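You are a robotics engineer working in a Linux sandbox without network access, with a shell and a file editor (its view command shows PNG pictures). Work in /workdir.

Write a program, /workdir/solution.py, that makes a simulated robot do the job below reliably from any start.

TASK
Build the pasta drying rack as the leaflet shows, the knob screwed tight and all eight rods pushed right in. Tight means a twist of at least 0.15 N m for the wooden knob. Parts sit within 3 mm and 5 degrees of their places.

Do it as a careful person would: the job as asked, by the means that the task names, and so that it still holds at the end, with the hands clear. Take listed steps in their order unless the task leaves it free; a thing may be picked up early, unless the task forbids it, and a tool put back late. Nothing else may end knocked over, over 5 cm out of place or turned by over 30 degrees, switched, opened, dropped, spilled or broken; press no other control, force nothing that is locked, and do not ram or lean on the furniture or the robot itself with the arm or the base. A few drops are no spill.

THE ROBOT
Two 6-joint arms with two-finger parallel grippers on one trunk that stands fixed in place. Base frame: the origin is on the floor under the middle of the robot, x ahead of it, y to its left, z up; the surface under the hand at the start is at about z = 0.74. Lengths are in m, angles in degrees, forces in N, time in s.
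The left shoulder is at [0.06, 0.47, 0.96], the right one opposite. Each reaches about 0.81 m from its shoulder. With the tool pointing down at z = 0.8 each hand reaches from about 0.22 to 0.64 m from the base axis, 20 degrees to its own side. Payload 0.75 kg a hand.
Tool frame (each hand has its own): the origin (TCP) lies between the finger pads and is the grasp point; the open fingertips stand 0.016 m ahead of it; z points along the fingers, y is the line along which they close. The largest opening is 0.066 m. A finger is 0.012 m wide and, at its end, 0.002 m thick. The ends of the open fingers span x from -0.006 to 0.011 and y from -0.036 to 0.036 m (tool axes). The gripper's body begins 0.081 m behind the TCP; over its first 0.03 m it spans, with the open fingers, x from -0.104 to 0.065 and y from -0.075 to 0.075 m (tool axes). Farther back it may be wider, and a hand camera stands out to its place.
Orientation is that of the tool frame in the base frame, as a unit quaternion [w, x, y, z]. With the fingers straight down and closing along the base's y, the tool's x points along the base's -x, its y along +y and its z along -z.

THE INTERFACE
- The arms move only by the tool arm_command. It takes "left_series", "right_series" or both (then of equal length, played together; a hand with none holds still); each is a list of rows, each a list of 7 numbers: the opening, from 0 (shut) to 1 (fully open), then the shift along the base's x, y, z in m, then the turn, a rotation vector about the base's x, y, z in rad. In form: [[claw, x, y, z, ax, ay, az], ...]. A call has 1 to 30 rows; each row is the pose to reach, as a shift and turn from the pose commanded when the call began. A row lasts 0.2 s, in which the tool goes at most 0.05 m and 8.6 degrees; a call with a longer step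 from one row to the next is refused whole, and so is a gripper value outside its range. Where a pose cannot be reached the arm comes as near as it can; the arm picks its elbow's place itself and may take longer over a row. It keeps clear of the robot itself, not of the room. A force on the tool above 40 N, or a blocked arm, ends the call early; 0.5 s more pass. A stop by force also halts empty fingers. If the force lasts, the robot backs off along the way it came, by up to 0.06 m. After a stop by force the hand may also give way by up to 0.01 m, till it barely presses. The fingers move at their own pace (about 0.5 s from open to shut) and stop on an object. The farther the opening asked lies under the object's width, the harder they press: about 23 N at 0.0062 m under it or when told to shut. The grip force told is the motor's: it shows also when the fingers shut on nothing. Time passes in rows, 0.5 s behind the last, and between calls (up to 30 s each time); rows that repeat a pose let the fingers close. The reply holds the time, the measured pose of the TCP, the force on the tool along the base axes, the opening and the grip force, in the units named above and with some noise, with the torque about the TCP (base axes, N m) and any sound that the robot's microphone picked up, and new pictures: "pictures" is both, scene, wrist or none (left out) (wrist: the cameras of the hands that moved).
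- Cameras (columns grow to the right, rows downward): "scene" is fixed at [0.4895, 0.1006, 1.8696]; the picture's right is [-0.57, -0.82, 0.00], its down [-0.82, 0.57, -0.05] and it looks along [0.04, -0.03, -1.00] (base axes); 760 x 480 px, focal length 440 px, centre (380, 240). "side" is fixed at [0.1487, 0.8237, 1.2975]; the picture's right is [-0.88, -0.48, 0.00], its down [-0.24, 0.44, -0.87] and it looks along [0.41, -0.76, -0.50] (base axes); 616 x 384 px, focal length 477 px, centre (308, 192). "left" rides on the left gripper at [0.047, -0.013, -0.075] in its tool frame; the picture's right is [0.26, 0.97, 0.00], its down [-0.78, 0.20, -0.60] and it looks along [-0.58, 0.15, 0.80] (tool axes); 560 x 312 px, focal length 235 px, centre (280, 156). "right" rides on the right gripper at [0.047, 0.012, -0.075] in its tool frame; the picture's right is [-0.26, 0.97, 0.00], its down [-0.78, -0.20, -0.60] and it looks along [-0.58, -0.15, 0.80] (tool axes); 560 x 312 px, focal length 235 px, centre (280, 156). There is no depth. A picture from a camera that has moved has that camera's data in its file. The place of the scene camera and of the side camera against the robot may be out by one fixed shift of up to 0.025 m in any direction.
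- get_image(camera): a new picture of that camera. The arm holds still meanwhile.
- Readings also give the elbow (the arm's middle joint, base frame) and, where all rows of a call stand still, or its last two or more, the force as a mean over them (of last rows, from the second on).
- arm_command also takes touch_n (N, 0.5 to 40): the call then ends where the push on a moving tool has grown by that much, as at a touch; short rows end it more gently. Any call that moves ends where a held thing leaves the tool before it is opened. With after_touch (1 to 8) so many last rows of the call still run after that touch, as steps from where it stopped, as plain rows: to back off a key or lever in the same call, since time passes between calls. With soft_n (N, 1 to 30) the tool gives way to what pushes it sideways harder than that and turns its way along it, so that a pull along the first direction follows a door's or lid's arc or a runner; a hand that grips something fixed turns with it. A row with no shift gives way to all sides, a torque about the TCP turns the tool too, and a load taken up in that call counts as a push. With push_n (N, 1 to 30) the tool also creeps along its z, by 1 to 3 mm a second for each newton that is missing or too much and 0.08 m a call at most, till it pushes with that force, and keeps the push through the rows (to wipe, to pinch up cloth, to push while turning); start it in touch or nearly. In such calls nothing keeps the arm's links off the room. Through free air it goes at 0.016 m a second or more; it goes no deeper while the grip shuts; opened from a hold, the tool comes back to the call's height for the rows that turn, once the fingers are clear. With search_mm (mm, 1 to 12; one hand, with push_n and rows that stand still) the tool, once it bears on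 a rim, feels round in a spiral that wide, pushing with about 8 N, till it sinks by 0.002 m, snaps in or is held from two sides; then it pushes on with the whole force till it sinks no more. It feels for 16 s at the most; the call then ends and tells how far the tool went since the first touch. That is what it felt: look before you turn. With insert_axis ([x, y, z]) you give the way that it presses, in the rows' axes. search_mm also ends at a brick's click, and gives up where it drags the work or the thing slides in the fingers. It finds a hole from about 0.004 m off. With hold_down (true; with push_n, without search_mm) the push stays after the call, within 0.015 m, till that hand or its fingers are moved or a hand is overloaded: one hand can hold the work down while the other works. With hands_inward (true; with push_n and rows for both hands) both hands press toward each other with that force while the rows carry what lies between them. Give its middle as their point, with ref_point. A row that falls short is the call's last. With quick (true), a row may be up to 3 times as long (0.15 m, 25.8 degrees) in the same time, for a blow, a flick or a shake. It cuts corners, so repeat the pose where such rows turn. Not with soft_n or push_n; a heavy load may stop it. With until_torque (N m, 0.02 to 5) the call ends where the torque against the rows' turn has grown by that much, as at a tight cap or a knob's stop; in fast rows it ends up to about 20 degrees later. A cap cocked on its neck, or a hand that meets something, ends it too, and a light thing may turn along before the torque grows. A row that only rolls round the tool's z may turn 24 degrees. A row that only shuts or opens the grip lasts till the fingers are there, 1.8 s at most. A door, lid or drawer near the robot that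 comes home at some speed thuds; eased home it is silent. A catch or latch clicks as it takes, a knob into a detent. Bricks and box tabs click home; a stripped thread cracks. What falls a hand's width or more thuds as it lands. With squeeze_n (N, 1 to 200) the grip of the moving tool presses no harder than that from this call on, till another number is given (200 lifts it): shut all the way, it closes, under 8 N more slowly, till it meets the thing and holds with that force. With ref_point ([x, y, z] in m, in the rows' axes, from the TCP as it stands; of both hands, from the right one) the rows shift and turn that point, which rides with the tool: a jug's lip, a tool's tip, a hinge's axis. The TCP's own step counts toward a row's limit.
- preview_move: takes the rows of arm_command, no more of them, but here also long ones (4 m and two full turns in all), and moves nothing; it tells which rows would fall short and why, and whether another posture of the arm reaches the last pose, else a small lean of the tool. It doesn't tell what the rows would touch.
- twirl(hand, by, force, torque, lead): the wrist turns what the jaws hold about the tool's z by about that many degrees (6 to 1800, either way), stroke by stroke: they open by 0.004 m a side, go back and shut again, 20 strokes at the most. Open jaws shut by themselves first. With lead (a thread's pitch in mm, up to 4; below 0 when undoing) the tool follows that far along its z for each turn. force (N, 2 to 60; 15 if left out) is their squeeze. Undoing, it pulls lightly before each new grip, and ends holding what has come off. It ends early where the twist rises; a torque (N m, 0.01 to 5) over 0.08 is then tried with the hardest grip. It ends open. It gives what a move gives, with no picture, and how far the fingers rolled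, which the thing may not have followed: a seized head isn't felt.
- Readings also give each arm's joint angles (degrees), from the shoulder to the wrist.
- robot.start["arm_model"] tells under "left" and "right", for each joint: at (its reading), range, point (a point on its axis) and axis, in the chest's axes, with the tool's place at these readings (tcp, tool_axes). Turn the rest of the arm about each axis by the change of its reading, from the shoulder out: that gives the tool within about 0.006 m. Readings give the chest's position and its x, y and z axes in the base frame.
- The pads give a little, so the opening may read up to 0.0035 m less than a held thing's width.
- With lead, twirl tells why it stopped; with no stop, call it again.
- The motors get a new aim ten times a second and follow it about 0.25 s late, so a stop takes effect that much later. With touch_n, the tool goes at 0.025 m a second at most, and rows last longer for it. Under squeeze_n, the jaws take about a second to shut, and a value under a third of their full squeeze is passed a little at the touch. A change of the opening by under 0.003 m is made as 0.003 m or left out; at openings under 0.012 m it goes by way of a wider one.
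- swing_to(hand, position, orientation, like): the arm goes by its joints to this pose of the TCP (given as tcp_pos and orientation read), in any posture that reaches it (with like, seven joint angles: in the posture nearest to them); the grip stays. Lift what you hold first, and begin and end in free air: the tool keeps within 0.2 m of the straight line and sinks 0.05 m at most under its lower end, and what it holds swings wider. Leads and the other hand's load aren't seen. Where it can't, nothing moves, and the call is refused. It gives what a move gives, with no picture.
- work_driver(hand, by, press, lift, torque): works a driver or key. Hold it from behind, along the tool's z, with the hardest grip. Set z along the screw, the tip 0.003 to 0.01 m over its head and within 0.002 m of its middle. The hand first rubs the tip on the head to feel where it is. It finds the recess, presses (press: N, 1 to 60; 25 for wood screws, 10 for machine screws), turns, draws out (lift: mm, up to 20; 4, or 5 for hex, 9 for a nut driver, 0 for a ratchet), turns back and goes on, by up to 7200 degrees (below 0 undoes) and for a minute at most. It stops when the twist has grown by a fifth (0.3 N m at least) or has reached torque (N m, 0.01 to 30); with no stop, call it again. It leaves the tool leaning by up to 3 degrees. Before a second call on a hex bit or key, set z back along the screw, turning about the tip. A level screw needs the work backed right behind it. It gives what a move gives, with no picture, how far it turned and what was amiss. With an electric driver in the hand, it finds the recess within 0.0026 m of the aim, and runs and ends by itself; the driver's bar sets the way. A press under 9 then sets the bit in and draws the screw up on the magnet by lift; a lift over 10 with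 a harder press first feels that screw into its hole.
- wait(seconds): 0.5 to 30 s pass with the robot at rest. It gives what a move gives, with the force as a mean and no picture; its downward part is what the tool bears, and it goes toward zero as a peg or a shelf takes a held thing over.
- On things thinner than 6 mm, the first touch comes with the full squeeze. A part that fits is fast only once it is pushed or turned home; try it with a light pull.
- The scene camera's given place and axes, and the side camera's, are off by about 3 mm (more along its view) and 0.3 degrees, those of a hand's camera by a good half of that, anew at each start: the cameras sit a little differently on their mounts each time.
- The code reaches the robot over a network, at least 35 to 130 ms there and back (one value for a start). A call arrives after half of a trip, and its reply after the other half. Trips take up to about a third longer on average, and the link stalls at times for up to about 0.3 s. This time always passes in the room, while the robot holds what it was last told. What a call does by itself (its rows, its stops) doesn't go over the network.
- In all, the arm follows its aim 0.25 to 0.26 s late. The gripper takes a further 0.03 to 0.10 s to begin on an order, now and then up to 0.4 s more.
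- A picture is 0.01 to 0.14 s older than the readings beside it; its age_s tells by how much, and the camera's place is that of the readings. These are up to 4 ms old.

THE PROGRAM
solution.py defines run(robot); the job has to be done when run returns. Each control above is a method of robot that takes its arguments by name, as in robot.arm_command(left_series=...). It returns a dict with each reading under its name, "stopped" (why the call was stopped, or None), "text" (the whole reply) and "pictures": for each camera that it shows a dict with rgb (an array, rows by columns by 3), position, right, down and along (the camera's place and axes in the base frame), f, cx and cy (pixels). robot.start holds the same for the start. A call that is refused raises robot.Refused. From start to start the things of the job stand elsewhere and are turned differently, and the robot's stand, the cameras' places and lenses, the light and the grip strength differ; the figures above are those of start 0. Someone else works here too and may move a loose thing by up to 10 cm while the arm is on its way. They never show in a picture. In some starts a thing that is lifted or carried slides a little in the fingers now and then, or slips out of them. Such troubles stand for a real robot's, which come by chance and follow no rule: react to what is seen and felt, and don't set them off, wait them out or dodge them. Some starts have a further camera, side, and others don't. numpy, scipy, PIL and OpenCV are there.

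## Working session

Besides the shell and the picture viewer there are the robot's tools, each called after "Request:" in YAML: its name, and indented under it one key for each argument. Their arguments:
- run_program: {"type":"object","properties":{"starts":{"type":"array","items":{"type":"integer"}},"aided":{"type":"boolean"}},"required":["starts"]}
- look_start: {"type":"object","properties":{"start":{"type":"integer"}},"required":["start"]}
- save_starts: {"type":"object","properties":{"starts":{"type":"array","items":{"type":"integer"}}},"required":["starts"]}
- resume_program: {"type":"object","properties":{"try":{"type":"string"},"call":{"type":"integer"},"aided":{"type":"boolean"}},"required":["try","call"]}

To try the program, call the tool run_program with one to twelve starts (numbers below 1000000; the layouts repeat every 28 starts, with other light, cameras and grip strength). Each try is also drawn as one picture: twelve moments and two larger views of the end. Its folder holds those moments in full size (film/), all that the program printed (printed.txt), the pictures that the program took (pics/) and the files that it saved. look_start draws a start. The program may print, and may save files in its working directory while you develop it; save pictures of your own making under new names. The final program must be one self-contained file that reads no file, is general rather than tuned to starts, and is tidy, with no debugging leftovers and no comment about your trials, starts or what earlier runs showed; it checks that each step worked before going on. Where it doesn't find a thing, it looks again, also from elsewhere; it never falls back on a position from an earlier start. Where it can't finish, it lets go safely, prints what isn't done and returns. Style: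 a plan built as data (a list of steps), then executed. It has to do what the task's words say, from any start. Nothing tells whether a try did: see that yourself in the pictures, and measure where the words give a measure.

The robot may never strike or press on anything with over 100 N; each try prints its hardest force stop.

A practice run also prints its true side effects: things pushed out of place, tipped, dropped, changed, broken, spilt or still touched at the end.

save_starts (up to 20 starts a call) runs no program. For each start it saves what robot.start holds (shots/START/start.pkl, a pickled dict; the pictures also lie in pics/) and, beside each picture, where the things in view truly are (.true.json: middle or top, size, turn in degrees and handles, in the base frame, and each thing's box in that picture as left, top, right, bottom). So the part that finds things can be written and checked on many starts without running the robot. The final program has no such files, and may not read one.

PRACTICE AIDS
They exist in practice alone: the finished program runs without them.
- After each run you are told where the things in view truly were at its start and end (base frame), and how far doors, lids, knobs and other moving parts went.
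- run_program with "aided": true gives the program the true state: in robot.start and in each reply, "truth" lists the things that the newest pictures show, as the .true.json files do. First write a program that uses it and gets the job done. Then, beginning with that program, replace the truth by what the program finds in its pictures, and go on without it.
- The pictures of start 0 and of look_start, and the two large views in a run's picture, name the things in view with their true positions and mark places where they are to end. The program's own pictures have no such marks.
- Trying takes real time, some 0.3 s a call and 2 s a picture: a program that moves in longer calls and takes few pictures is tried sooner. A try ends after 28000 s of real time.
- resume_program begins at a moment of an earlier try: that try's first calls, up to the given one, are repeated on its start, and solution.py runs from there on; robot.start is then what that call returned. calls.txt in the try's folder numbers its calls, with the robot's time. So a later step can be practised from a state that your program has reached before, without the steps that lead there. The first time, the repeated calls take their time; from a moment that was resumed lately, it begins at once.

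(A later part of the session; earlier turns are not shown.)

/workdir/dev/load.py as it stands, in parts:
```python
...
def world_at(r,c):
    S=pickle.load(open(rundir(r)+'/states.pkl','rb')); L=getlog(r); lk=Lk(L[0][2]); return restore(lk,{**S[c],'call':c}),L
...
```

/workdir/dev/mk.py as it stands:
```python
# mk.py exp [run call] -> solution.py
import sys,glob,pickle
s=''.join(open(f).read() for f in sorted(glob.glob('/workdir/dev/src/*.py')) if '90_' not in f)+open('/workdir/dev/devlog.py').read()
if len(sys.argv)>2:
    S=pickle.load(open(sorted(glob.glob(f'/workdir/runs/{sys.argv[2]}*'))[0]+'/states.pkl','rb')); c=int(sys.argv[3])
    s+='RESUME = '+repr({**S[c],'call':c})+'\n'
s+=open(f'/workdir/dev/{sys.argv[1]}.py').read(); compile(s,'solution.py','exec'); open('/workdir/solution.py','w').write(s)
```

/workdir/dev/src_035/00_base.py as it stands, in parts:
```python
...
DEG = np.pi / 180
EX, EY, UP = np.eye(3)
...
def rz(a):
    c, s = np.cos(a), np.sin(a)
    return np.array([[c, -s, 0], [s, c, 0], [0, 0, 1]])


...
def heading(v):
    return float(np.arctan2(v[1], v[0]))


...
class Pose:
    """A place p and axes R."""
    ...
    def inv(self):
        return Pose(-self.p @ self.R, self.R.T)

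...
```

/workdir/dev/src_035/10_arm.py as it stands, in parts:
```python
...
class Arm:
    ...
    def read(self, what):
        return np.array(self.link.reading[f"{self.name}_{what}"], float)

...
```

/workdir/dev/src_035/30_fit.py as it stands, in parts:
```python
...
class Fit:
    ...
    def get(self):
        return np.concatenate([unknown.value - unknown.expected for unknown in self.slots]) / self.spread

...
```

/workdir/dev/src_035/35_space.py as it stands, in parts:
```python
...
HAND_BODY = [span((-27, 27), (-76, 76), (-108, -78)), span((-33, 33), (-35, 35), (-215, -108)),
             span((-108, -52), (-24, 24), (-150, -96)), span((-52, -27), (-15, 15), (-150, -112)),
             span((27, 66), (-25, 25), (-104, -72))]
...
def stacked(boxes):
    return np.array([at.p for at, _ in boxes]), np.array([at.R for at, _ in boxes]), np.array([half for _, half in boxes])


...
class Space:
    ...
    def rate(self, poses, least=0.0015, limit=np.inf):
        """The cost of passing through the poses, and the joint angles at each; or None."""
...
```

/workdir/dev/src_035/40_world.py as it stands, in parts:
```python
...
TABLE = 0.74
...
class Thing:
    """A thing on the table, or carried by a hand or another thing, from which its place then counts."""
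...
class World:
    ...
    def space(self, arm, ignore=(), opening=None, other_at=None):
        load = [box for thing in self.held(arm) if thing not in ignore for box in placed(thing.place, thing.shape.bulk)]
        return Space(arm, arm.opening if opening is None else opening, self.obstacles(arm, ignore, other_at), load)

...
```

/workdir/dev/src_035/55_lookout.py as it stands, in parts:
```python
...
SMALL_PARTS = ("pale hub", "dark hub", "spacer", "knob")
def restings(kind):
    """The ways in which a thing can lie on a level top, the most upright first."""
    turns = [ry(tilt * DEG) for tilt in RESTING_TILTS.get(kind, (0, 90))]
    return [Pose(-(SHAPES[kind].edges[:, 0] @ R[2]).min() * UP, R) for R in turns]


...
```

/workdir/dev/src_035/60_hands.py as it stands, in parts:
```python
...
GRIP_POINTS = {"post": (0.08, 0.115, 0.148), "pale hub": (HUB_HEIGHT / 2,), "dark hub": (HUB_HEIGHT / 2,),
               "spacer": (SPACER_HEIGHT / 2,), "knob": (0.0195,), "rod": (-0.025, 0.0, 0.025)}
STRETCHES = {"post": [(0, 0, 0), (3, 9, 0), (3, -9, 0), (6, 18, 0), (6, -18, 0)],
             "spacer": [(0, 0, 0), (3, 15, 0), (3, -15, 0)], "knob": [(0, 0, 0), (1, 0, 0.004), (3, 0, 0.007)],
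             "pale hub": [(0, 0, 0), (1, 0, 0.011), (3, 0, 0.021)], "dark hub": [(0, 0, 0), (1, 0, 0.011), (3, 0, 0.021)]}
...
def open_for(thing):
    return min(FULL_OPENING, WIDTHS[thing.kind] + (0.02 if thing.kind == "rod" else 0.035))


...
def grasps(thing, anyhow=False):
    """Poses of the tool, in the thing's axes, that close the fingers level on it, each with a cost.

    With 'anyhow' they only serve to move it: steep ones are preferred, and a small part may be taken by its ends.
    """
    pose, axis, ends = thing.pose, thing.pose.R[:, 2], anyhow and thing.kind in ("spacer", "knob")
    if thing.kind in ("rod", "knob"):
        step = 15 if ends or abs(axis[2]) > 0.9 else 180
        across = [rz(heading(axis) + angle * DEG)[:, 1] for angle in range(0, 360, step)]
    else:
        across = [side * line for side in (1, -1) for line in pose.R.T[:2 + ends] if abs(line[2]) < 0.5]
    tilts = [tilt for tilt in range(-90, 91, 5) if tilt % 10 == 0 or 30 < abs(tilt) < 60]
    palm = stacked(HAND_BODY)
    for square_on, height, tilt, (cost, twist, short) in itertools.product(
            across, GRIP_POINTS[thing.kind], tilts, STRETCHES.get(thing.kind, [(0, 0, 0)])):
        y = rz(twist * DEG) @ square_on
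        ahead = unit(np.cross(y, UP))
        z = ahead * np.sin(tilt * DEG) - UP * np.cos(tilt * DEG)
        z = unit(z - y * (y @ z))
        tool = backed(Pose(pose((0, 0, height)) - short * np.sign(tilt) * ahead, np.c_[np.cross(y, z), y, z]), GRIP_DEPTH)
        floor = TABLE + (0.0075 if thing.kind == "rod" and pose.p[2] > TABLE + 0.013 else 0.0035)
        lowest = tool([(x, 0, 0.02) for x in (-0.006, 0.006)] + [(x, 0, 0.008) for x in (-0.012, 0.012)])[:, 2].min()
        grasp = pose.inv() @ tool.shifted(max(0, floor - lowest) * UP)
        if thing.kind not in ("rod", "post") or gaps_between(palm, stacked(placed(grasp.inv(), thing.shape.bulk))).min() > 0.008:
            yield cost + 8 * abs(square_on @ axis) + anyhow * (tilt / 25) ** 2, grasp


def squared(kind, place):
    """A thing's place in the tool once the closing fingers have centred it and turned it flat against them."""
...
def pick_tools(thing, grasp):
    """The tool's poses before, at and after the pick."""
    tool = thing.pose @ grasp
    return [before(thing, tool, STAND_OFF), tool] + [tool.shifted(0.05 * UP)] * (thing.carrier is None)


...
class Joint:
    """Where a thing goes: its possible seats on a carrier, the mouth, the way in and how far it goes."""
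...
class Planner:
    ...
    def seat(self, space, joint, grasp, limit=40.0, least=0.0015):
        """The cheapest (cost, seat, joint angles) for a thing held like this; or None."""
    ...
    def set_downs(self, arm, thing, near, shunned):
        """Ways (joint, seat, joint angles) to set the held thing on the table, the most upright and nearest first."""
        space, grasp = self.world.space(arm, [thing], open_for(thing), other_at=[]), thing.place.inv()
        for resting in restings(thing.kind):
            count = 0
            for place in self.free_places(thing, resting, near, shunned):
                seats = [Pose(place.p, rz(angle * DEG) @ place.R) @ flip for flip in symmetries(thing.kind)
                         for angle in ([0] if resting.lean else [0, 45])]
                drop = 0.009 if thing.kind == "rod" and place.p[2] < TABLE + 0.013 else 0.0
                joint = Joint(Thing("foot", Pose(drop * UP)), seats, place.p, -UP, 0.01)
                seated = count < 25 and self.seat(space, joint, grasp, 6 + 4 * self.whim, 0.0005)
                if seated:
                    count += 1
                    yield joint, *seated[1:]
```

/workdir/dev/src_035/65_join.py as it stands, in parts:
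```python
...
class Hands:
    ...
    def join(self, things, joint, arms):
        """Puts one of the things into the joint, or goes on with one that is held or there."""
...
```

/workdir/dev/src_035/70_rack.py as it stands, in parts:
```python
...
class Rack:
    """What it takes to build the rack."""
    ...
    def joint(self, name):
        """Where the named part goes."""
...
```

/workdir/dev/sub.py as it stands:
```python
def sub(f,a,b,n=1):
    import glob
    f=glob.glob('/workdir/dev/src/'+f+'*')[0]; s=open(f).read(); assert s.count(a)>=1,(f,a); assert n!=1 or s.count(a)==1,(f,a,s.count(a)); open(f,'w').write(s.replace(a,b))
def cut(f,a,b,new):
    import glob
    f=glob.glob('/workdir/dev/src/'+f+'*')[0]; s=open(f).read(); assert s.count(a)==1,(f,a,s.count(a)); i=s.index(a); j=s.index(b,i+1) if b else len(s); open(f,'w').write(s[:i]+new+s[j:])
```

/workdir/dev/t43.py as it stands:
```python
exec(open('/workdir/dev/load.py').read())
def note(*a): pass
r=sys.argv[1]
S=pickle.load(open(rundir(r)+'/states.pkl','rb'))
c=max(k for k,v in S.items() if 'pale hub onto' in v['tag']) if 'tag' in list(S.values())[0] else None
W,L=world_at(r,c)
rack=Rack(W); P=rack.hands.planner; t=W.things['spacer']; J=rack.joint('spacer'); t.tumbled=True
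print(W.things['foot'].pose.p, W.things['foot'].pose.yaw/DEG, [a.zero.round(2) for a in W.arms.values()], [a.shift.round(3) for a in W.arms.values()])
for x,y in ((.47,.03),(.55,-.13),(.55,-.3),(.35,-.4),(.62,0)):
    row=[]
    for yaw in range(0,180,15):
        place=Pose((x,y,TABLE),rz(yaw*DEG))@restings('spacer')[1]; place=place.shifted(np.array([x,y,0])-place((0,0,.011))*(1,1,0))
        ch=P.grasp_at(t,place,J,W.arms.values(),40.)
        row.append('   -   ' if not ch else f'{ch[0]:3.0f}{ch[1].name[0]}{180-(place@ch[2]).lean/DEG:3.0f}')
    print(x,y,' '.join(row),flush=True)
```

```bash
cd /workdir; cat > dev/t44.py <<'E'
exec(open('/workdir/dev/load.py').read())
def note(*a): pass
W,L=world_at('035_start232',183)
rack=Rack(W); P=rack.hands.planner; t=W.things['spacer']; J=rack.joint('spacer'); t.tumbled=True
for (x,y),arm in (((.55,-.3),'right'),((.47,.03),'left')):
  arm=W.arms[arm]
  for dy in (0,30,60):
    yaw=heading(np.array([x,y,0])-arm.chain.shoulder)+dy*DEG
    place=Pose((x,y,TABLE),rz(yaw))@restings('spacer')[1]; t.carrier=None; t.place=place
    sp=W.space(arm,[t],open_for(t),other_at=[])
    out=[]
    for cost,g in grasps(t):
        if cost>.5: continue
        tool=place@g; rated=sp.rate(pick_tools(t,g),.0015,40)
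        tilt=round(np.arctan2(tool.R[:,2]@rz(yaw)[:,0],-tool.R[2,2])/DEG)
        if rated:
            held=squared('spacer',g.inv()).inv(); s=P.seat(sp,J,held,40)
            out.append(f"{tilt}{'^' if tool.R[2,0]>0 else 'v'}:{rated[0]:.0f}/{'-' if not s else round(s[0])}")
    print(x,y,dy,' '.join(out))
E
OMP_NUM_THREADS=1 python3 dev/t44.py; sed -n 1,154p dev/src/20_shapes.py | grep -nE "^[A-Z_, ]+ =|spacer|knob"
```

```text
0.55 -0.3 0 -10^:0/- 0v:0/- 10v:0/- 20v:0/-
0.55 -0.3 30 -10^:0/- 0^:0/- 10v:0/- 20v:0/- 30v:0/- 35v:1/- 40v:0/- 45v:0/- 50v:1/- 45^:2/- 40^:0/- 35^:1/- 30^:0/- 20^:0/- 10^:0/- 0v:0/- -10v:0/-
0.55 -0.3 60 -30^:7/- -20^:0/- -10^:0/- 0^:0/- 10v:0/- 20v:0/- 30v:0/- 35v:0/- 40v:0/- 45v:0/- 50v:1/- 45^:2/- 40^:0/- 35^:0/- 30^:0/- 20^:0/- 10^:0/- 0v:0/- -10v:0/- -20v:0/- -30v:7/-
0.47 0.03 0 
0.47 0.03 30 
0.47 0.03 60 
5:BEVEL = 0.0002
89:FOOT_HALF, FOOT_HEIGHT, SOCKET_HALF = 0.075, 0.024, 0.0094
90:POST_HALF, TENON_HALF, TENON_LENGTH, NECK_HALF = 0.012, 0.009, 0.019, 0.007
91:POST_SHOULDER, NECK_TOP, STUD_TOP, STUD_RADIUS = 0.165, 0.236, 0.251, 0.0024
92:HOLDER_HALF, HOLDER_HEIGHT = 0.04, 0.03
93:HUB_HALF, HUB_HEIGHT, BORE_HALF, ROD_HOLE = 0.03, 0.026, 0.0078, 0.0063
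94:SPACER_HALF, SPACER_HEIGHT = 0.014, 0.022
95:KNOB_PROFILE = [(0.012, 0), (0.011, 0.006), (0.016, 0.012), (0.016, 0.023), (0.012, 0.029)]
96:ROD_RADIUS, ROD_LENGTH, ROD_DEPTH, ROD_REST_HEIGHT, ROD_PITCH = 0.006, 0.17, 0.017, 0.02, 0.04
97:ROD_END = [(ROD_RADIUS, ROD_LENGTH / 2 - 0.003), (ROD_RADIUS - 0.0015, ROD_LENGTH / 2)]
128:FINGER_HULLS = [
134:SHAPES = {
142:    "spacer": bored(SPACER_HALF, SPACER_HEIGHT),
143:    "knob": Shape().lathe(KNOB_PROFILE),
151:IN_HOLDER = Pose((0, 0, HOLDER_HEIGHT))
152:ON_REST = [Pose((0, (i - 1.5) * ROD_PITCH, ROD_REST_HEIGHT), ry(np.pi / 2)) for i in range(4)]
```

```bash
cd /workdir/dev; cat sub.py; cat > ed8.py <<'E'
from sub import *
sub('60','''    palm = stacked(HAND_BODY)
    for square_on, height, tilt, (cost, twist, short) in itertools.product(
            across, GRIP_POINTS[thing.kind], tilts, STRETCHES.get(thing.kind, [(0, 0, 0)])):''','''    heights, palm = GRIP_POINTS[thing.kind], stacked(HAND_BODY)
    if thing.kind in SMALL_PARTS and abs(axis[2]) < 0.7 and not anyhow:
        heights = heights[0] + np.array([0, -0.006, 0.006][:2 if thing.kind == "knob" else 3]) * (-1 if thing.kind == "knob" else 1) if thing.kind != "knob" else heights
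    for square_on, height, tilt, (cost, twist, short) in itertools.product(
            across, heights, tilts, STRETCHES.get(thing.kind, [(0, 0, 0)])):''')
sub('60','''    if thing.kind in SMALL_PARTS and abs(axis[2]) < 0.7 and not anyhow:
        heights = heights[0] + np.array([0, -0.006, 0.006][:2 if thing.kind == "knob" else 3]) * (-1 if thing.kind == "knob" else 1) if thing.kind != "knob" else heights
''','''    if thing.kind == "spacer" and abs(axis[2]) < 0.7 and not anyhow:
        heights = heights[0] + np.array([-0.006, 0.006])
''')
cut('60','''                drop = 0.009 if''','''                    yield joint, *seated[1:]''','''                for drop in (0.0, 0.004, 0.009) if count < 25 else ():
                    joint = Joint(Thing("foot", Pose(drop * UP)), seats, place.p, -UP, 0.01)
                    seated = self.seat(space, joint, grasp, 6 + 4 * self.whim, 0.0005)
                    if seated:
                        count += 1
                        yield joint, *seated[1:]
                        break''')
E
python3 ed8.py; tail -22 src/60_hands.py; cd ..; OMP_NUM_THREADS=1 python3 dev/t43.py 035_start232
```

```text
def sub(f,a,b,n=1):
    import glob
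    f=glob.glob('/workdir/dev/src/'+f+'*')[0]; s=open(f).read(); assert s.count(a)>=1,(f,a); assert n!=1 or s.count(a)==1,(f,a,s.count(a)); open(f,'w').write(s.replace(a,b))
def cut(f,a,b,new):
    import glob
    f=glob.glob('/workdir/dev/src/'+f+'*')[0]; s=open(f).read(); assert s.count(a)==1,(f,a,s.count(a)); i=s.index(a); j=s.index(b,i+1) if b else len(s); open(f,'w').write(s[:i]+new+s[j:])
        places = [Pose((x, y, TABLE), rz(self.random.uniform(-np.pi, np.pi))) @ resting
                  for x in np.arange(0.28, 0.66, 0.025) for y in np.arange(low - 0.15, high + 0.15, 0.025)]
        places = [place for place in places if gaps_between(stacked(placed(place, thing.shape.bulk)), boxes).min() > 0.055]
        slots = [rest.pose @ at for rest in world.all("rest") for at in ON_REST if thing.kind == "rod"]
        slots = [slot for slot in slots if all(norm(rod.pose.p - slot.p) > 0.03 for rod in world.all("rod"))]
        return slots + sorted(places, key=lambda place: norm(place.p - near))

    def set_downs(self, arm, thing, near, shunned):
        """Ways (joint, seat, joint angles) to set the held thing on the table, the most upright and nearest first."""
        space, grasp = self.world.space(arm, [thing], open_for(thing), other_at=[]), thing.place.inv()
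        for resting in restings(thing.kind):
            count = 0
            for place in self.free_places(thing, resting, near, shunned):
                seats = [Pose(place.p, rz(angle * DEG) @ place.R) @ flip for flip in symmetries(thing.kind)
                         for angle in ([0] if resting.lean else [0, 45])]
                for drop in (0.0, 0.004, 0.009) if count < 25 else ():
                    joint = Joint(Thing("foot", Pose(drop * UP)), seats, place.p, -UP, 0.01)
                    seated = self.seat(space, joint, grasp, 6 + 4 * self.whim, 0.0005)
                    if seated:
                        count += 1
                        yield joint, *seated[1:]
                        break                    yield joint, *seated[1:]Traceback (most recent call last):
  File "/workdir/dev/t43.py", line 1, in <module>
    exec(open('/workdir/dev/load.py').read())
    ~~~~^^^^^^^^^^^^^^^^^^^^^^^^^^^^^^^^^^^^^
  File "<string>", line 2, in <module>
  File "/workdir/dev/src/60_hands.py", line 286
    break                    yield joint, *seated[1:]
                             ^^^^^
SyntaxError: invalid syntax
```

```bash
cd /workdir/dev; python3 - <<'E'
from sub import *
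sub('60','break                    yield joint, *seated[1:]','break')
E
cd ..; OMP_NUM_THREADS=1 python3 dev/t43.py 035_start232; (OMP_NUM_THREADS=1 timeout 500 python3 dev/dry2.py 0 7 > /tmp/d2a.txt 2>&1 &); OMP_NUM_THREADS=1 timeout 500 python3 dev/dry2.py 7 14 | grep '^  ' ; sleep 20; grep '^  ' /tmp/d2a.txt
```

```text
[0.32 0.08 0.74] -18.77627203937288 [array([-0.01,  0.01, -0.01,  0.02,  0.01, -0.03]), array([ 0.03,  0.01,  0.  , -0.06, -0.02,  0.05])] [array([-0., -0.,  0.]), array([ 0.01, -0.  ,  0.  ])]
0.47 0.03    -      7r 40   4r 40   5l 40   2l 40   0l 40   0l 40   1l 35   4l 30   7l 30    -       -   
0.55 -0.13  11r 35  12r 35  15r 35  10r 40   5r 45   2r 45   2r 45   3r 45   6r 45   6r 45   3r 45   6r 45
0.55 -0.3   4r 45   7r 45   6r 45   3r 45   2r 45   2r 45   2r 45   2r 45   3r 40   6r 40  14r 35   7r 45
0.35 -0.4   2r 45   2r 45   2r 45   2r 45   3r 45   2r 45   2r 45   2r 45   2r 45   2r 45   2r 45   2r 45
0.62 0    -      8r 45   5r 45   5r 45   8r 45    -       -       -     29l 45  26l 45  25l 50  28l 50
   spacer (90, 0.58, np.float64(0.052)) [] [1.7] set() ok 1
   knob (90, 0.635, np.float64(0.08)) [74] [3.5] set() ok 3
   spacer (90, 0.538, np.float64(0.065)) [] [2.3] set() ok 1
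   knob (180, 0.58, np.float64(0.08)) [124, 74] [3.7] set() ok 35
   spacer (90, 0.609, np.float64(0.08)) [] [2.7] set() ok 1
   knob (90, 0.539, np.float64(0.08)) [] [5.7] set() ok 2
   spacer (90, 0.553, np.float64(0.08)) [] [3.2] set() ok 1
   knob (124, 0.606, np.float64(0.016)) [90] [6.5] set() ok 4
   spacer (90, 0.589, np.float64(0.08)) [] [3.8] set() ok 1
   knob (180, 0.434, np.float64(0.008)) [124, 74] [3.7] set() ok 52
   spacer (90, 0.529, np.float64(0.025)) [] [6.1] set() ok 2
   knob (74, 0.624, np.float64(0.056)) [74] [14.0] set() ok 4
   spacer (90, 0.43, np.float64(0.048)) [] [1.2] set() ok 1
   knob (74, 0.698, np.float64(0.059)) [] [6.5] set() ok 1
   spacer (90, 0.504, np.float64(0.034)) [] [6.6] set() ok 1
   knob (180, 0.674, np.float64(0.07)) [124, 74] [4.1] set() ok 38
   spacer (90, 0.478, np.float64(0.024)) [] [1.4] set() ok 1
   knob (124, 0.614, np.float64(0.08)) [90] [7.5] set() ok 5
   spacer (90, 0.573, np.float64(0.076)) [] [5.4] set() ok 1
   knob (90, 0.741, np.float64(0.08)) [] [] {'the knob is out of reach'} FAIL 1
   spacer (90, 0.269, np.float64(0.08)) [] [1.0] set() ok 1
   knob (124, 0.588, np.float64(0.08)) [90] [8.1] set() ok 4
   spacer (90, 0.509, np.float64(0.028)) [] [2.9] set() ok 2
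   knob (90, 0.456, np.float64(0.08)) [] [5.1] set() ok 2
   spacer (90, 0.585, np.float64(0.07)) [] [5.6] set() ok 2
   knob (124, 0.596, np.float64(0.041)) [90] [12.2] set() ok 7
   spacer (90, 0.636, np.float64(0.08)) [] [1.4] set() ok 1
   knob (90, 0.577, np.float64(0.08)) [] [5.1] set() ok 1
```

```bash
cd /workdir; rm -rf dev/src_036; cp -r dev/src dev/src_036; python3 dev/mk.py full; tail -12 solution.py
```

```text
    try:
        experiment(restore(link, RESUME) if RESUME else World(link))
    except Exception:
        note(traceback.format_exc()); print(traceback.format_exc()[-600:])
    finally:
        note('real', round(time.time() - t0), 'cpu', round(time.process_time()), 'sim', link.reading['time_s']); save_log()
RESUME = None
def experiment(W):
    done = [title for title, *_ in PLAN].index(RESUME['tag']) + 1 if RESUME and RESUME['tag'] in [t for t, *_ in PLAN] else FROM
    build(Rack(W), PLAN[done:UPTO])
FROM, UPTO = 0, None
ATTEMPTS = 6
```

Request:
run_program:
  starts: [236,237,238,239,240,241,242,243,244,245,246,247]
  aided: true

```text
start 236: the program ran to its end; ended at 1636 s after 833 calls; force stops 0; side effects: none; picture: runs/036_start236/film.png
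truly, at the start (base frame, m): marble foot middle [0.476, 0.054, 0.752], turned 140.0 degrees; square post middle [0.721, 0.18, 0.886], turned -83.0 degrees; pale hub middle [0.653, -0.355, 0.753], turned 96.0 degrees; green spacer middle [0.535, -0.164, 0.751], turned -163.0 degrees; dark hub middle [0.749, 0.392, 0.753], turned 27.0 degrees; rod middle [0.587, 0.331, 0.76], turned -103.0 degrees; rod middle [0.578, 0.292, 0.76], turned -103.0 degrees; rod middle [0.569, 0.253, 0.76], turned -103.0 degrees; rod middle [0.56, 0.214, 0.76], turned -103.0 degrees; rod middle [0.487, -0.268, 0.76], turned -79.0 degrees; rod middle [0.495, -0.308, 0.76], turned -79.0 degrees; rod middle [0.502, -0.347, 0.76], turned -79.0 degrees; rod middle [0.509, -0.386, 0.76], turned -79.0 degrees; wooden knob middle [0.731, -0.382, 0.755], turned 42.0 degrees; rod rest middle [0.573, 0.272, 0.749], turned -103.0 degrees; rod rest middle [0.498, -0.327, 0.749], turned -79.0 degrees
truly, at the end (base frame, m): marble foot middle [0.345, 0.09, 0.752], turned 140.0 degrees; square post middle [0.345, 0.09, 0.88], turned 140.0 degrees; pale hub middle [0.345, 0.089, 0.942], turned 139.0 degrees; green spacer middle [0.345, 0.09, 0.966], turned 140.0 degrees; dark hub middle [0.345, 0.089, 0.99], turned 4.0 degrees; rod middle [0.443, 0.095, 0.986], turned 94.0 degrees; rod middle [0.337, 0.188, 0.986], turned -175.0 degrees; rod middle [0.269, 0.152, 0.938], turned -131.0 degrees; rod middle [0.41, 0.164, 0.938], turned 139.0 degrees; rod middle [0.281, 0.015, 0.938], turned 48.0 degrees; rod middle [0.42, 0.026, 0.938], turned 49.0 degrees; rod middle [0.354, -0.008, 0.986], turned 4.0 degrees; rod middle [0.247, 0.081, 0.987], turned -84.0 degrees; wooden knob middle [0.345, 0.09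, 1.018], turned 62.0 degrees
The rack is built.

start 237: the program ran to its end; ended at 1825 s after 919 calls; force stops 0; side effects: none; picture: runs/036_start237/film.png
truly, at the start (base frame, m): marble foot middle [0.529, 0.175, 0.752], turned 12.0 degrees; square post middle [0.661, 0.485, 0.886], turned -119.0 degrees; pale hub middle [0.619, -0.017, 0.753], turned 86.0 degrees; green spacer middle [0.422, -0.217, 0.751], turned 12.0 degrees; dark hub middle [0.5, 0.578, 0.753], turned 45.0 degrees; rod middle [0.417, 0.443, 0.76], turned -73.0 degrees; rod middle [0.429, 0.405, 0.76], turned -73.0 degrees; rod middle [0.441, 0.367, 0.76], turned -73.0 degrees; rod middle [0.453, 0.329, 0.76], turned -73.0 degrees; rod middle [0.429, 0.009, 0.76], turned -63.0 degrees; rod middle [0.447, -0.027, 0.76], turned -63.0 degrees; rod middle [0.466, -0.062, 0.76], turned -63.0 degrees; rod middle [0.484, -0.098, 0.76], turned -63.0 degrees; wooden knob middle [0.737, -0.189, 0.755], turned -109.0 degrees; rod rest middle [0.457, -0.045, 0.749], turned -63.0 degrees; rod rest middle [0.435, 0.386, 0.749], turned -73.0 degrees
truly, at the end (base frame, m): marble foot middle [0.34, 0.122, 0.752], turned 16.0 degrees; square post middle [0.34, 0.123, 0.88], turned -74.0 degrees; pale hub middle [0.34, 0.122, 0.942], turned 106.0 degrees; green spacer middle [0.34, 0.123, 0.966], turned 15.0 degrees; dark hub middle [0.34, 0.122, 0.99], turned 61.0 degrees; rod middle [0.426, 0.075, 0.986], turned 62.0 degrees; rod middle [0.253, 0.169, 0.986], turned -119.0 degrees; rod middle [0.388, 0.209, 0.986], turned 152.0 degrees; rod middle [0.435, 0.149, 0.938], turned -73.0 degrees; rod middle [0.313, 0.217, 0.938], turned -164.0 degrees; rod middle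 [0.367, 0.028, 0.939], turned 10.0 degrees; rod middle [0.245, 0.095, 0.938], turned -71.0 degrees; rod middle [0.291, 0.037, 0.986], turned -27.0 degrees; wooden knob middle [0.34, 0.123, 1.018], turned -12.0 degrees; rod rest middle [0.436, 0.383, 0.749], turned -73.0 degrees
The rack is built.

start 238: the program ran to its end; ended at 1679 s after 871 calls; force stops 0; side effects: none; picture: runs/036_start238/film.png
truly, at the start (base frame, m): marble foot middle [0.485, 0.013, 0.752], turned 47.0 degrees; square post middle [0.653, 0.185, 0.886], turned -82.0 degrees; pale hub middle [0.578, -0.17, 0.753], turned -136.0 degrees; green spacer middle [0.766, -0.398, 0.751], turned -157.0 degrees; dark hub middle [0.634, 0.378, 0.753], turned 22.0 degrees; rod middle [0.393, 0.356, 0.76], turned -58.0 degrees; rod middle [0.415, 0.323, 0.76], turned -58.0 degrees; rod middle [0.436, 0.289, 0.76], turned -58.0 degrees; rod middle [0.457, 0.255, 0.76], turned -58.0 degrees; rod middle [0.378, -0.161, 0.76], turned -76.0 degrees; rod middle [0.388, -0.2, 0.76], turned -76.0 degrees; rod middle [0.398, -0.238, 0.76], turned -76.0 degrees; rod middle [0.408, -0.277, 0.76], turned -76.0 degrees; wooden knob middle [0.618, -0.272, 0.755], turned -94.0 degrees; rod rest middle [0.393, -0.219, 0.749], turned -76.0 degrees; pasta rack leaflet middle [0.799, -0.116, 0.873], turned -87.0 degrees
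truly, at the end (base frame, m): marble foot middle [0.351, 0.095, 0.752], turned 48.0 degrees; square post middle [0.351, 0.095, 0.88], turned 138.0 degrees; pale hub middle [0.351, 0.095, 0.942], turned -132.0 degrees; green spacer middle [0.351, 0.095, 0.966], turned -133.0 degrees; dark hub middle [0.351, 0.095, 0.99], turned 92.0 degrees; rod middle [0.449, 0.098, 0.986], turned 93.0 degrees; rod middle [0.349, 0.193, 0.986], turned 2.0 degrees; rod middle [0.28, 0.162, 0.938], turned 39.0 degrees; rod middle [0.419, 0.166, 0.938], turned -43.0 degrees; rod middle [0.283, 0.024, 0.938], turned -43.0 degrees; rod middle [0.425, 0.03, 0.938], turned 48.0 degrees; rod middle [0.356, -0.004, 0.987], turned 2.0 degrees; rod middle [0.253, 0.091, 0.987], turned -86.0 degrees; wooden knob middle [0.351, 0.095, 1.018], turned -116.0 degrees; rod rest middle [0.425, 0.306, 0.749], turned -58.0 degrees
The rack is built.

start 239: the program ran to its end; ended at 1729 s after 891 calls; force stops 0; side effects: none; picture: runs/036_start239/film.png
truly, at the start (base frame, m): marble foot middle [0.613, -0.102, 0.752], turned 25.0 degrees; square post middle [0.693, 0.265, 0.886], turned -88.0 degrees; pale hub middle [0.48, -0.481, 0.753], turned 90.0 degrees; green spacer middle [0.404, -0.055, 0.751], turned -132.0 degrees; dark hub middle [0.56, 0.084, 0.753], turned 70.0 degrees; rod middle [0.396, 0.355, 0.76], turned -98.0 degrees; rod middle [0.391, 0.315, 0.76], turned -98.0 degrees; rod middle [0.385, 0.276, 0.76], turned -98.0 degrees; rod middle [0.379, 0.236, 0.76], turned -98.0 degrees; rod middle [0.428, -0.26, 0.76], turned -98.0 degrees; rod middle [0.422, -0.299, 0.76], turned -98.0 degrees; rod middle [0.417, -0.339, 0.76], turned -98.0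 degrees; rod middle [0.411, -0.379, 0.76], turned -98.0 degrees; wooden knob middle [0.566, -0.472, 0.755], turned 167.0 degrees; rod rest middle [0.419, -0.319, 0.749], turned -98.0 degrees; rod rest middle [0.388, 0.296, 0.749], turned -98.0 degrees
truly, at the end (base frame, m): marble foot middle [0.326, -0.072, 0.752], turned 15.0 degrees; square post middle [0.326, -0.072, 0.88], turned -165.0 degrees; pale hub middle [0.326, -0.073, 0.942], turned 105.0 degrees; green spacer middle [0.326, -0.072, 0.966], turned -165.0 degrees; dark hub middle [0.326, -0.072, 0.99], turned 60.0 degrees; rod middle [0.241, -0.023, 0.986], turned -121.0 degrees; rod middle [0.375, 0.012, 0.986], turned 151.0 degrees; rod middle [0.421, -0.047, 0.938], turned -83.0 degrees; rod middle [0.302, 0.023, 0.938], turned -165.0 degrees; rod middle [0.352, -0.167, 0.939], turned -165.0 degrees; rod middle [0.231, -0.1, 0.938], turned 15.0 degrees; rod middle [0.277, -0.158, 0.986], turned -26.0 degrees; rod middle [0.412, -0.119, 0.986], turned 62.0 degrees; wooden knob middle [0.326, -0.072, 1.018], turned -54.0 degrees; rod rest middle [0.419, -0.322, 0.749], turned -97.0 degrees; rod rest middle [0.388, 0.296, 0.749], turned -98.0 degrees
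The rack is built.

start 240: the program ran to its end; ended at 1508 s after 767 calls; force stops 0; side effects: none; picture: runs/036_start240/film.png
truly, at the start (base frame, m): marble foot middle [0.449, 0.121, 0.752], turned -176.0 degrees; square post middle [0.669, 0.369, 0.886], turned -112.0 degrees; pale hub middle [0.521, -0.156, 0.753], turned -179.0 degrees; green spacer middle [0.572, -0.075, 0.751], turned 160.0 degrees; dark hub middle [0.61, 0.214, 0.753], turned 159.0 degrees; rod middle [0.408, 0.422, 0.76], turned -118.0 degrees; rod middle [0.389, 0.387, 0.76], turned -118.0 degrees; rod middle [0.371, 0.351, 0.76], turned -118.0 degrees; rod middle [0.352, 0.316, 0.76], turned -118.0 degrees; rod middle [0.358, -0.154, 0.76], turned -82.0 degrees; rod middle [0.364, -0.193, 0.76], turned -82.0 degrees; rod middle [0.37, -0.233, 0.76], turned -82.0 degrees; rod middle [0.375, -0.273, 0.76], turned -82.0 degrees; wooden knob middle [0.716, -0.229, 0.755], turned 179.0 degrees; rod rest middle [0.367, -0.213, 0.749], turned -82.0 degrees; rod rest middle [0.38, 0.369, 0.749], turned -118.0 degrees
truly, at the end (base frame, m): marble foot middle [0.289, 0.062, 0.752], turned -178.0 degrees; square post middle [0.289, 0.062, 0.88], turned -88.0 degrees; pale hub middle [0.289, 0.062, 0.942], turned -179.0 degrees; green spacer middle [0.289, 0.062, 0.966], turned -179.0 degrees; dark hub middle [0.289, 0.062, 0.99], turned 136.0 degrees; rod middle [0.217, 0.129, 0.987], turned -134.0 degrees; rod middle [0.359, 0.132, 0.986], turned 136.0 degrees; rod middle [0.388, 0.063, 0.938], turned 92.0 degrees; rod middle [0.286, 0.16, 0.938], turned -172.0 degrees; rod middle [0.29, -0.037, 0.938], turned -179.0 degrees; rod middle [0.191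, 0.06, 0.938], turned 92.0 degrees; rod middle [0.22, -0.008, 0.986], turned 136.0 degrees; rod middle [0.36, -0.006, 0.987], turned 45.0 degrees; wooden knob middle [0.289, 0.062, 1.018], turned -116.0 degrees; rod rest middle [0.38, 0.369, 0.749], turned -118.0 degrees
The rack is built.

start 241: the program ran to its end; ended at 1613 s after 822 calls; force stops 0; side effects: none; picture: runs/036_start241/film.png
truly, at the start (base frame, m): marble foot middle [0.533, 0.077, 0.752], turned 148.0 degrees; square post middle [0.77, 0.233, 0.886], turned -63.0 degrees; pale hub middle [0.479, -0.084, 0.753], turned 88.0 degrees; green spacer middle [0.755, -0.407, 0.751], turned -179.0 degrees; dark hub middle [0.756, 0.415, 0.753], turned -125.0 degrees; rod middle [0.504, 0.405, 0.76], turned -89.0 degrees; rod middle [0.504, 0.365, 0.76], turned -89.0 degrees; rod middle [0.504, 0.325, 0.76], turned -89.0 degrees; rod middle [0.505, 0.285, 0.76], turned -89.0 degrees; rod middle [0.507, -0.218, 0.76], turned -126.0 degrees; rod middle [0.483, -0.251, 0.76], turned -126.0 degrees; rod middle [0.46, -0.283, 0.76], turned -126.0 degrees; rod middle [0.436, -0.315, 0.76], turned -126.0 degrees; wooden knob middle [0.689, -0.371, 0.755], turned -85.0 degrees; rod rest middle [0.472, -0.267, 0.749], turned -126.0 degrees; rod rest middle [0.504, 0.345, 0.749], turned -89.0 degrees
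truly, at the end (base frame, m): marble foot middle [0.349, 0.09, 0.752], turned 147.0 degrees; square post middle [0.349, 0.09, 0.88], turned -122.0 degrees; pale hub middle [0.348, 0.09, 0.942], turned 147.0 degrees; green spacer middle [0.349, 0.09, 0.966], turned -122.0 degrees; dark hub middle [0.348, 0.09, 0.99], turned -78.0 degrees; rod middle [0.445, 0.109, 0.986], turned 102.0 degrees; rod middle [0.327, 0.186, 0.986], turned -168.0 degrees; rod middle [0.266, 0.143, 0.939], turned -130.0 degrees; rod middle [0.403, 0.173, 0.938], turned 147.0 degrees; rod middle [0.296, 0.007, 0.939], turned -32.0 degrees; rod middle [0.432, 0.037, 0.938], turned -120.0 degrees; rod middle [0.371, -0.006, 0.987], turned 12.0 degrees; rod middle [0.253, 0.068, 0.987], turned -76.0 degrees; wooden knob middle [0.349, 0.09, 1.018], turned -60.0 degrees; rod rest middle [0.504, 0.343, 0.749], turned -90.0 degrees
The rack is built.

start 242: the program ran to its end; ended at 2231 s after 1174 calls; force stops 0; side effects: none; picture: runs/036_start242/film.png
truly, at the start (base frame, m): marble foot middle [0.529, -0.018, 0.752], turned 21.0 degrees; square post middle [0.643, 0.297, 0.886], turned -89.0 degrees; pale hub middle [0.775, -0.367, 0.753], turned -133.0 degrees; green spacer middle [0.657, -0.326, 0.751], turned -4.0 degrees; dark hub middle [0.542, 0.16, 0.753], turned 46.0 degrees; rod middle [0.459, 0.394, 0.76], turned -101.0 degrees; rod middle [0.452, 0.355, 0.76], turned -101.0 degrees; rod middle [0.444, 0.315, 0.76], turned -101.0 degrees; rod middle [0.437, 0.276, 0.76], turned -101.0 degrees; rod middle [0.461, -0.212, 0.76], turned -98.0 degrees; rod middle [0.456, -0.251, 0.76], turned -98.0 degrees; rod middle [0.45, -0.291, 0.76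], turned -98.0 degrees; rod middle [0.445, -0.33, 0.76], turned -98.0 degrees; wooden knob middle [0.438, -0.401, 0.755], turned -66.0 degrees; rod rest middle [0.453, -0.271, 0.749], turned -98.0 degrees; rod rest middle [0.448, 0.335, 0.749], turned -101.0 degrees
truly, at the end (base frame, m): marble foot middle [0.329, 0.072, 0.752], turned 26.0 degrees; square post middle [0.329, 0.073, 0.88], turned 117.0 degrees; pale hub middle [0.329, 0.073, 0.942], turned -154.0 degrees; green spacer middle [0.329, 0.072, 0.966], turned 26.0 degrees; dark hub middle [0.329, 0.072, 0.99], turned -18.0 degrees; rod middle [0.298, -0.021, 0.987], turned -20.0 degrees; rod middle [0.361, 0.166, 0.986], turned 162.0 degrees; rod middle [0.419, 0.114, 0.938], turned 115.0 degrees; rod middle [0.286, 0.161, 0.938], turned -155.0 degrees; rod middle [0.373, -0.016, 0.938], turned -155.0 degrees; rod middle [0.24, 0.03, 0.938], turned 117.0 degrees; rod middle [0.358, -0.059, 0.746], turned 142.0 degrees; rod middle [0.238, -0.196, 0.746], turned -19.0 degrees; wooden knob middle [0.329, 0.073, 1.018], turned -123.0 degrees; rod rest middle [0.448, 0.333, 0.749], turned -101.0 degrees
Stopped: the rod 6 is out of reach. Not done: push rod 3 into the dark hub; push rod 4 into the dark hub; check rod 1 of the pale hub; check rod 1 of the dark hub; check rod 3 of the pale hub; check rod 3 of the dark hub; check rod 2 of the pale hub; check rod 2 of the dark hub; check rod 4 of the pale hub; check rod 4 of the dark hub.

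start 243: the program ran to its end; ended at 1976 s after 1000 calls; force stops 0; side effects: none; picture: runs/036_start243/film.png
truly, at the start (base frame, m): marble foot middle [0.444, -0.04, 0.752], turned 20.0 degrees; square post middle [0.695, 0.266, 0.886], turned -56.0 degrees; pale hub middle [0.545, -0.466, 0.753], turned 135.0 degrees; green spacer middle [0.58, -0.104, 0.751], turned 108.0 degrees; dark hub middle [0.486, 0.482, 0.753], turned -96.0 degrees; rod middle [0.376, 0.358, 0.76], turned -95.0 degrees; rod middle [0.373, 0.318, 0.76], turned -95.0 degrees; rod middle [0.37, 0.278, 0.76], turned -95.0 degrees; rod middle [0.367, 0.238, 0.76], turned -95.0 degrees; rod middle [0.429, -0.234, 0.76], turned -103.0 degrees; rod middle [0.42, -0.273, 0.76], turned -103.0 degrees; rod middle [0.411, -0.312, 0.76], turned -103.0 degrees; rod middle [0.402, -0.351, 0.76], turned -103.0 degrees; wooden knob middle [0.65, -0.469, 0.755], turned 132.0 degrees; rod rest middle [0.372, 0.298, 0.749], turned -95.0 degrees; rod rest middle [0.416, -0.292, 0.749], turned -103.0 degrees
truly, at the end (base frame, m): marble foot middle [0.323, -0.08, 0.752], turned 19.0 degrees; square post middle [0.323, -0.08, 0.88], turned -71.0 degrees; pale hub middle [0.323, -0.08, 0.942], turned 109.0 degrees; green spacer middle [0.323, -0.08, 0.966], turned -161.0 degrees; dark hub middle [0.323, -0.08, 0.99], turned -26.0 degrees; rod middle [0.236, -0.035, 0.986], turned -118.0 degrees; rod middle [0.369, 0.007, 0.986], turned -27.0 degrees; rod middle [0.416, -0.049, 0.938], turned 102.0 degrees; rod middle [0.29, 0.013, 0.938], turned 18.0 degrees; rod middle [0.355, -0.173, 0.939], turned -70.0 degrees; rod middle [0.23, -0.113, 0.938], turned -63.0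 degrees; rod middle [0.279, -0.168, 0.986], turned 154.0 degrees; rod middle [0.412, -0.122, 0.987], turned -116.0 degrees; wooden knob middle [0.323, -0.08, 1.018], turned 121.0 degrees; rod rest middle [0.372, 0.298, 0.749], turned -95.0 degrees; rod rest middle [0.415, -0.296, 0.749], turned -103.0 degrees
The rack is built.

start 244: the program ran to its end; ended at 3512 s after 1823 calls; force stops 0; side effects: none; picture: runs/036_start244/film.png
truly, at the start (base frame, m): marble foot middle [0.593, 0.069, 0.752], turned 126.0 degrees; square post middle [0.687, 0.383, 0.886], turned -83.0 degrees; pale hub middle [0.376, 0.037, 0.753], turned 38.0 degrees; green spacer middle [0.435, -0.039, 0.751], turned -24.0 degrees; dark hub middle [0.766, 0.534, 0.753], turned 119.0 degrees; rod middle [0.469, 0.388, 0.76], turned -105.0 degrees; rod middle [0.458, 0.349, 0.76], turned -105.0 degrees; rod middle [0.447, 0.311, 0.76], turned -105.0 degrees; rod middle [0.437, 0.272, 0.76], turned -105.0 degrees; rod middle [0.545, -0.156, 0.76], turned -93.0 degrees; rod middle [0.542, -0.195, 0.76], turned -93.0 degrees; rod middle [0.54, -0.235, 0.76], turned -93.0 degrees; rod middle [0.537, -0.275, 0.76], turned -93.0 degrees; wooden knob middle [0.674, -0.316, 0.755], turned -82.0 degrees; rod rest middle [0.453, 0.33, 0.749], turned -105.0 degrees; rod rest middle [0.541, -0.215, 0.749], turned -93.0 degrees
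truly, at the end (base frame, m): marble foot middle [0.342, 0.088, 0.752], turned 114.0 degrees; square post middle [0.342, 0.088, 0.88], turned 114.0 degrees; pale hub middle [0.342, 0.088, 0.942], turned 24.0 degrees; green spacer middle [0.342, 0.088, 0.966], turned 114.0 degrees; dark hub middle [0.342, 0.088, 0.99], turned 69.0 degrees; rod middle [0.25, 0.122, 0.986], turned -111.0 degrees; rod middle [0.375, 0.181, 0.986], turned 168.0 degrees; rod middle [0.433, 0.126, 0.938], turned 114.0 degrees; rod middle [0.304, 0.179, 0.938], turned -156.0 degrees; rod middle [0.384, -0.001, 0.938], turned 24.0 degrees; rod middle [0.252, 0.048, 0.938], turned -69.0 degrees; rod middle [0.307, -0.004, 0.986], turned 158.0 degrees; rod middle [0.433, 0.051, 0.986], turned -105.0 degrees; wooden knob middle [0.342, 0.088, 1.018], turned -87.0 degrees; rod rest middle [0.452, 0.327, 0.749], turned -106.0 degrees
The rack is built.

start 245: the program ran to its end; ended at 1959 s after 938 calls; force stops 0; side effects: none; picture: runs/036_start245/film.png
truly, at the start (base frame, m): marble foot middle [0.454, 0.031, 0.752], turned 100.0 degrees; square post middle [0.661, 0.225, 0.886], turned -106.0 degrees; pale hub middle [0.608, 0.029, 0.753], turned -100.0 degrees; green spacer middle [0.551, -0.506, 0.751], turned -32.0 degrees; dark hub middle [0.686, 0.336, 0.753], turned -12.0 degrees; rod middle [0.412, 0.3, 0.76], turned -86.0 degrees; rod middle [0.415, 0.26, 0.76], turned -86.0 degrees; rod middle [0.418, 0.22, 0.76], turned -86.0 degrees; rod middle [0.421, 0.181, 0.76], turned -86.0 degrees; rod middle [0.545, -0.185, 0.76], turned -79.0 degrees; rod middle [0.553, -0.224, 0.76], turned -79.0 degrees; rod middle [0.561, -0.264, 0.76],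 turned -79.0 degrees; rod middle [0.569, -0.303, 0.76], turned -79.0 degrees; wooden knob middle [0.622, -0.526, 0.755], turned 140.0 degrees; rod rest middle [0.557, -0.244, 0.749], turned -79.0 degrees; rod rest middle [0.417, 0.24, 0.749], turned -86.0 degrees
truly, at the end (base frame, m): marble foot middle [0.268, -0.134, 0.752], turned 100.0 degrees; square post middle [0.342, -0.003, 0.839], turned 167.0 degrees; pale hub middle [0.37, 0.044, 0.87], turned 166.0 degrees; green spacer middle [0.381, 0.061, 0.881], turned -68.0 degrees; dark hub middle [0.391, 0.079, 0.893], turned -37.0 degrees; rod middle [0.412, 0.304, 0.76], turned -85.0 degrees; rod middle [0.438, 0.109, 0.812], turned -18.0 degrees; rod middle [0.473, 0.065, 0.746], turned -111.0 degrees; rod middle [0.341, 0.114, 0.799], turned -173.0 degrees; rod middle [0.395, -0.021, 0.938], turned -12.0 degrees; rod middle [0.285, 0.067, 0.914], turned -38.0 degrees; rod middle [0.327, -0.26, 0.759], turned -14.0 degrees; rod middle [0.551, -0.185, 0.765], turned 101.0 degrees; wooden knob middle [0.404, 0.101, 0.907], turned 115.0 degrees
Stopped: the rod 8 and its place are not both to be seen. Not done: push rod 2 into the dark hub; push rod 3 into the dark hub; push rod 4 into the dark hub; check rod 1 of the pale hub; check rod 1 of the dark hub; check rod 3 of the pale hub; check rod 3 of the dark hub; check rod 2 of the pale hub; check rod 2 of the dark hub; check rod 4 of the pale hub; check rod 4 of the dark hub.

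start 246: the program ran to its end; ended at 1820 s after 911 calls; force stops 0; side effects: none; picture: runs/036_start246/film.png
truly, at the start (base frame, m): marble foot middle [0.401, -0.042, 0.752], turned -22.0 degrees; square post middle [0.663, 0.269, 0.886], turned -65.0 degrees; pale hub middle [0.645, -0.372, 0.753], turned -170.0 degrees; green spacer middle [0.509, -0.438, 0.751], turned -67.0 degrees; dark hub middle [0.436, 0.164, 0.753], turned -155.0 degrees; rod middle [0.451, 0.363, 0.76], turned -87.0 degrees; rod middle [0.453, 0.323, 0.76], turned -87.0 degrees; rod middle [0.455, 0.283, 0.76], turned -87.0 degrees; rod middle [0.458, 0.244, 0.76], turned -87.0 degrees; rod middle [0.419, -0.238, 0.76], turned -70.0 degrees; rod middle [0.433, -0.275, 0.76], turned -70.0 degrees; rod middle [0.447, -0.313, 0.76], turned -70.0 degrees; rod middle [0.461, -0.35, 0.76], turned -70.0 degrees; wooden knob middle [0.75, -0.425, 0.755], turned 118.0 degrees; rod rest middle [0.44, -0.294, 0.749], turned -70.0 degrees; rod rest middle [0.454, 0.303, 0.749], turned -87.0 degrees
truly, at the end (base frame, m): marble foot middle [0.303, 0.07, 0.752], turned -14.0 degrees; square post middle [0.303, 0.07, 0.88], turned 166.0 degrees; pale hub middle [0.304, 0.07, 0.942], turned -104.0 degrees; green spacer middle [0.303, 0.07, 0.966], turned -104.0 degrees; dark hub middle [0.304, 0.07, 0.99], turned 31.0 degrees; rod middle [0.389, 0.119, 0.986], turned 121.0 degrees; rod middle [0.254, 0.155, 0.986], turned -149.0 degrees; rod middle [0.208, 0.095, 0.938], turned -113.0 degrees; rod middle [0.329, 0.165, 0.938], turned 165.0 degrees; rod middle [0.282, -0.026, 0.938], turned -13.0 degrees; rod middle [0.399, 0.048, 0.939], turned -96.0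 degrees; rod middle [0.356, -0.013, 0.986], turned 31.0 degrees; rod middle [0.219, 0.019, 0.987], turned -58.0 degrees; wooden knob middle [0.303, 0.07, 1.018], turned -179.0 degrees; rod rest middle [0.454, 0.301, 0.749], turned -87.0 degrees; rod rest middle [0.438, -0.289, 0.749], turned -69.0 degrees
The rack is built.

start 247: the program ran to its end; ended at 1821 s after 962 calls; force stops 0; side effects: none; picture: runs/036_start247/film.png
truly, at the start (base frame, m): marble foot middle [0.45, 0.011, 0.752], turned 103.0 degrees; square post middle [0.651, 0.288, 0.886], turned -79.0 degrees; pale hub middle [0.678, -0.143, 0.753], turned -133.0 degrees; green spacer middle [0.547, -0.187, 0.751], turned 98.0 degrees; dark hub middle [0.637, 0.054, 0.753], turned 122.0 degrees; rod middle [0.509, 0.387, 0.76], turned -118.0 degrees; rod middle [0.491, 0.352, 0.76], turned -118.0 degrees; rod middle [0.472, 0.317, 0.76], turned -118.0 degrees; rod middle [0.453, 0.281, 0.76], turned -118.0 degrees; rod middle [0.398, -0.135, 0.76], turned -110.0 degrees; rod middle [0.384, -0.172, 0.76], turned -110.0 degrees; rod middle [0.371, -0.21, 0.76], turned -110.0 degrees; rod middle [0.357, -0.248, 0.76], turned -110.0 degrees; wooden knob middle [0.601, -0.346, 0.755], turned 19.0 degrees; rod rest middle [0.377, -0.191, 0.749], turned -110.0 degrees
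truly, at the end (base frame, m): marble foot middle [0.315, 0.074, 0.752], turned 105.0 degrees; square post middle [0.315, 0.074, 0.88], turned -75.0 degrees; pale hub middle [0.315, 0.074, 0.942], turned -75.0 degrees; green spacer middle [0.315, 0.074, 0.966], turned 105.0 degrees; dark hub middle [0.315, 0.075, 0.99], turned 60.0 degrees; rod middle [0.231, 0.125, 0.986], turned -121.0 degrees; rod middle [0.364, 0.16, 0.986], turned 150.0 degrees; rod middle [0.411, 0.098, 0.939], turned 105.0 degrees; rod middle [0.289, 0.169, 0.938], turned -165.0 degrees; rod middle [0.341, -0.021, 0.938], turned 15.0 degrees; rod middle [0.22, 0.049, 0.938], turned 105.0 degrees; rod middle [0.266, -0.011, 0.986], turned 150.0 degrees; rod middle [0.401, 0.027, 0.987], turned 60.0 degrees; wooden knob middle [0.315, 0.074, 1.018], turned 0.0 degrees; rod rest middle [0.481, 0.333, 0.749], turned -118.0 degrees
The rack is built.
```

```bash
cd /workdir; for s in 236 237 238 239 240 241 242 243 244 245 246 247; do echo == $s; grep -E 'TROUBLE|STOP' runs/036_start$s/notes.txt | grep -v 'torque grew' | cut -c1-150; done
```

```text
== 236
== 237
[252] TROUBLE the fingers have no room at the knob 
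== 238
[141] STOP arm_command stopped in row 5 (right hand): the held thing left the tool; the commanded pose is now the measured one
[142] TROUBLE the right arm was stopped in row 5 (right hand): the held thing left the tool; the commanded pose is now the measured one 
[162] TROUBLE the fingers have no room at the pale hub 
== 239
== 240
== 241
== 242
[966] TROUBLE the right hand cannot reach there 
[990] TROUBLE the rod 6 is not in its place 
[1063] TROUBLE the rod 5 is not where it was 
[1085] TROUBLE the rod 5 is not in its place 
[1147] TROUBLE the rod 6 is out of reach 
[1154] TROUBLE the rod 5 is out of reach 
[1159] TROUBLE the rod 5 is out of reach 
[1164] TROUBLE the rod 5 is out of reach 
[1169] TROUBLE the rod 6 is out of reach 
[1174] TROUBLE the rod 6 is out of reach 
== 243
[145] TROUBLE the pale hub is not where it was 
[452] STOP arm_command stopped in row 1 (right hand): the held thing left the tool; the commanded pose is now the measured one
[453] STOP swing_to stopped (right hand): the held thing left the tool; the commanded pose is now the measured one
[454] TROUBLE the right arm was stopped in row 1 (right hand): the held thing left the tool; the commanded pose is now the measured one 
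[544] STOP arm_command stopped in row 9 (right hand): the held thing left the tool; the commanded pose is now the measured one
[545] TROUBLE the right arm was stopped in row 9 (right hand): the held thing left the tool; the commanded pose is now the measured one 
== 244
[275] TROUBLE the pale hub does not go in 
[738] STOP arm_command stopped in row 8 (right hand): the held thing left the tool; the commanded pose is now the measured one
[739] TROUBLE the right arm was stopped in row 8 (right hand): the held thing left the tool; the commanded pose is now the measured one 
[926] TROUBLE the rod 3 does not go in 
[1052] TROUBLE the rod 3 does not go in 
[1428] TROUBLE the rod 6 does not go in 
[1572] TROUBLE the right hand cannot reach there 
== 245
[687] STOP arm_command stopped in row 9 (right hand): the held thing left the tool; the commanded pose is now the measured one
[688] TROUBLE the right arm was stopped in row 9 (right hand): the held thing left the tool; the commanded pose is now the measured one 
[829] TROUBLE the rod 7 is not in its place 
[859] TROUBLE the rod 8 and its place are not both to be seen 
[896] TROUBLE the rod 8 and its place are not both to be seen 
[912] TROUBLE the rod 8 and its place are not both to be seen 
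[928] TROUBLE the rod 8 and its place are not both to be seen 
== 246
== 247
```

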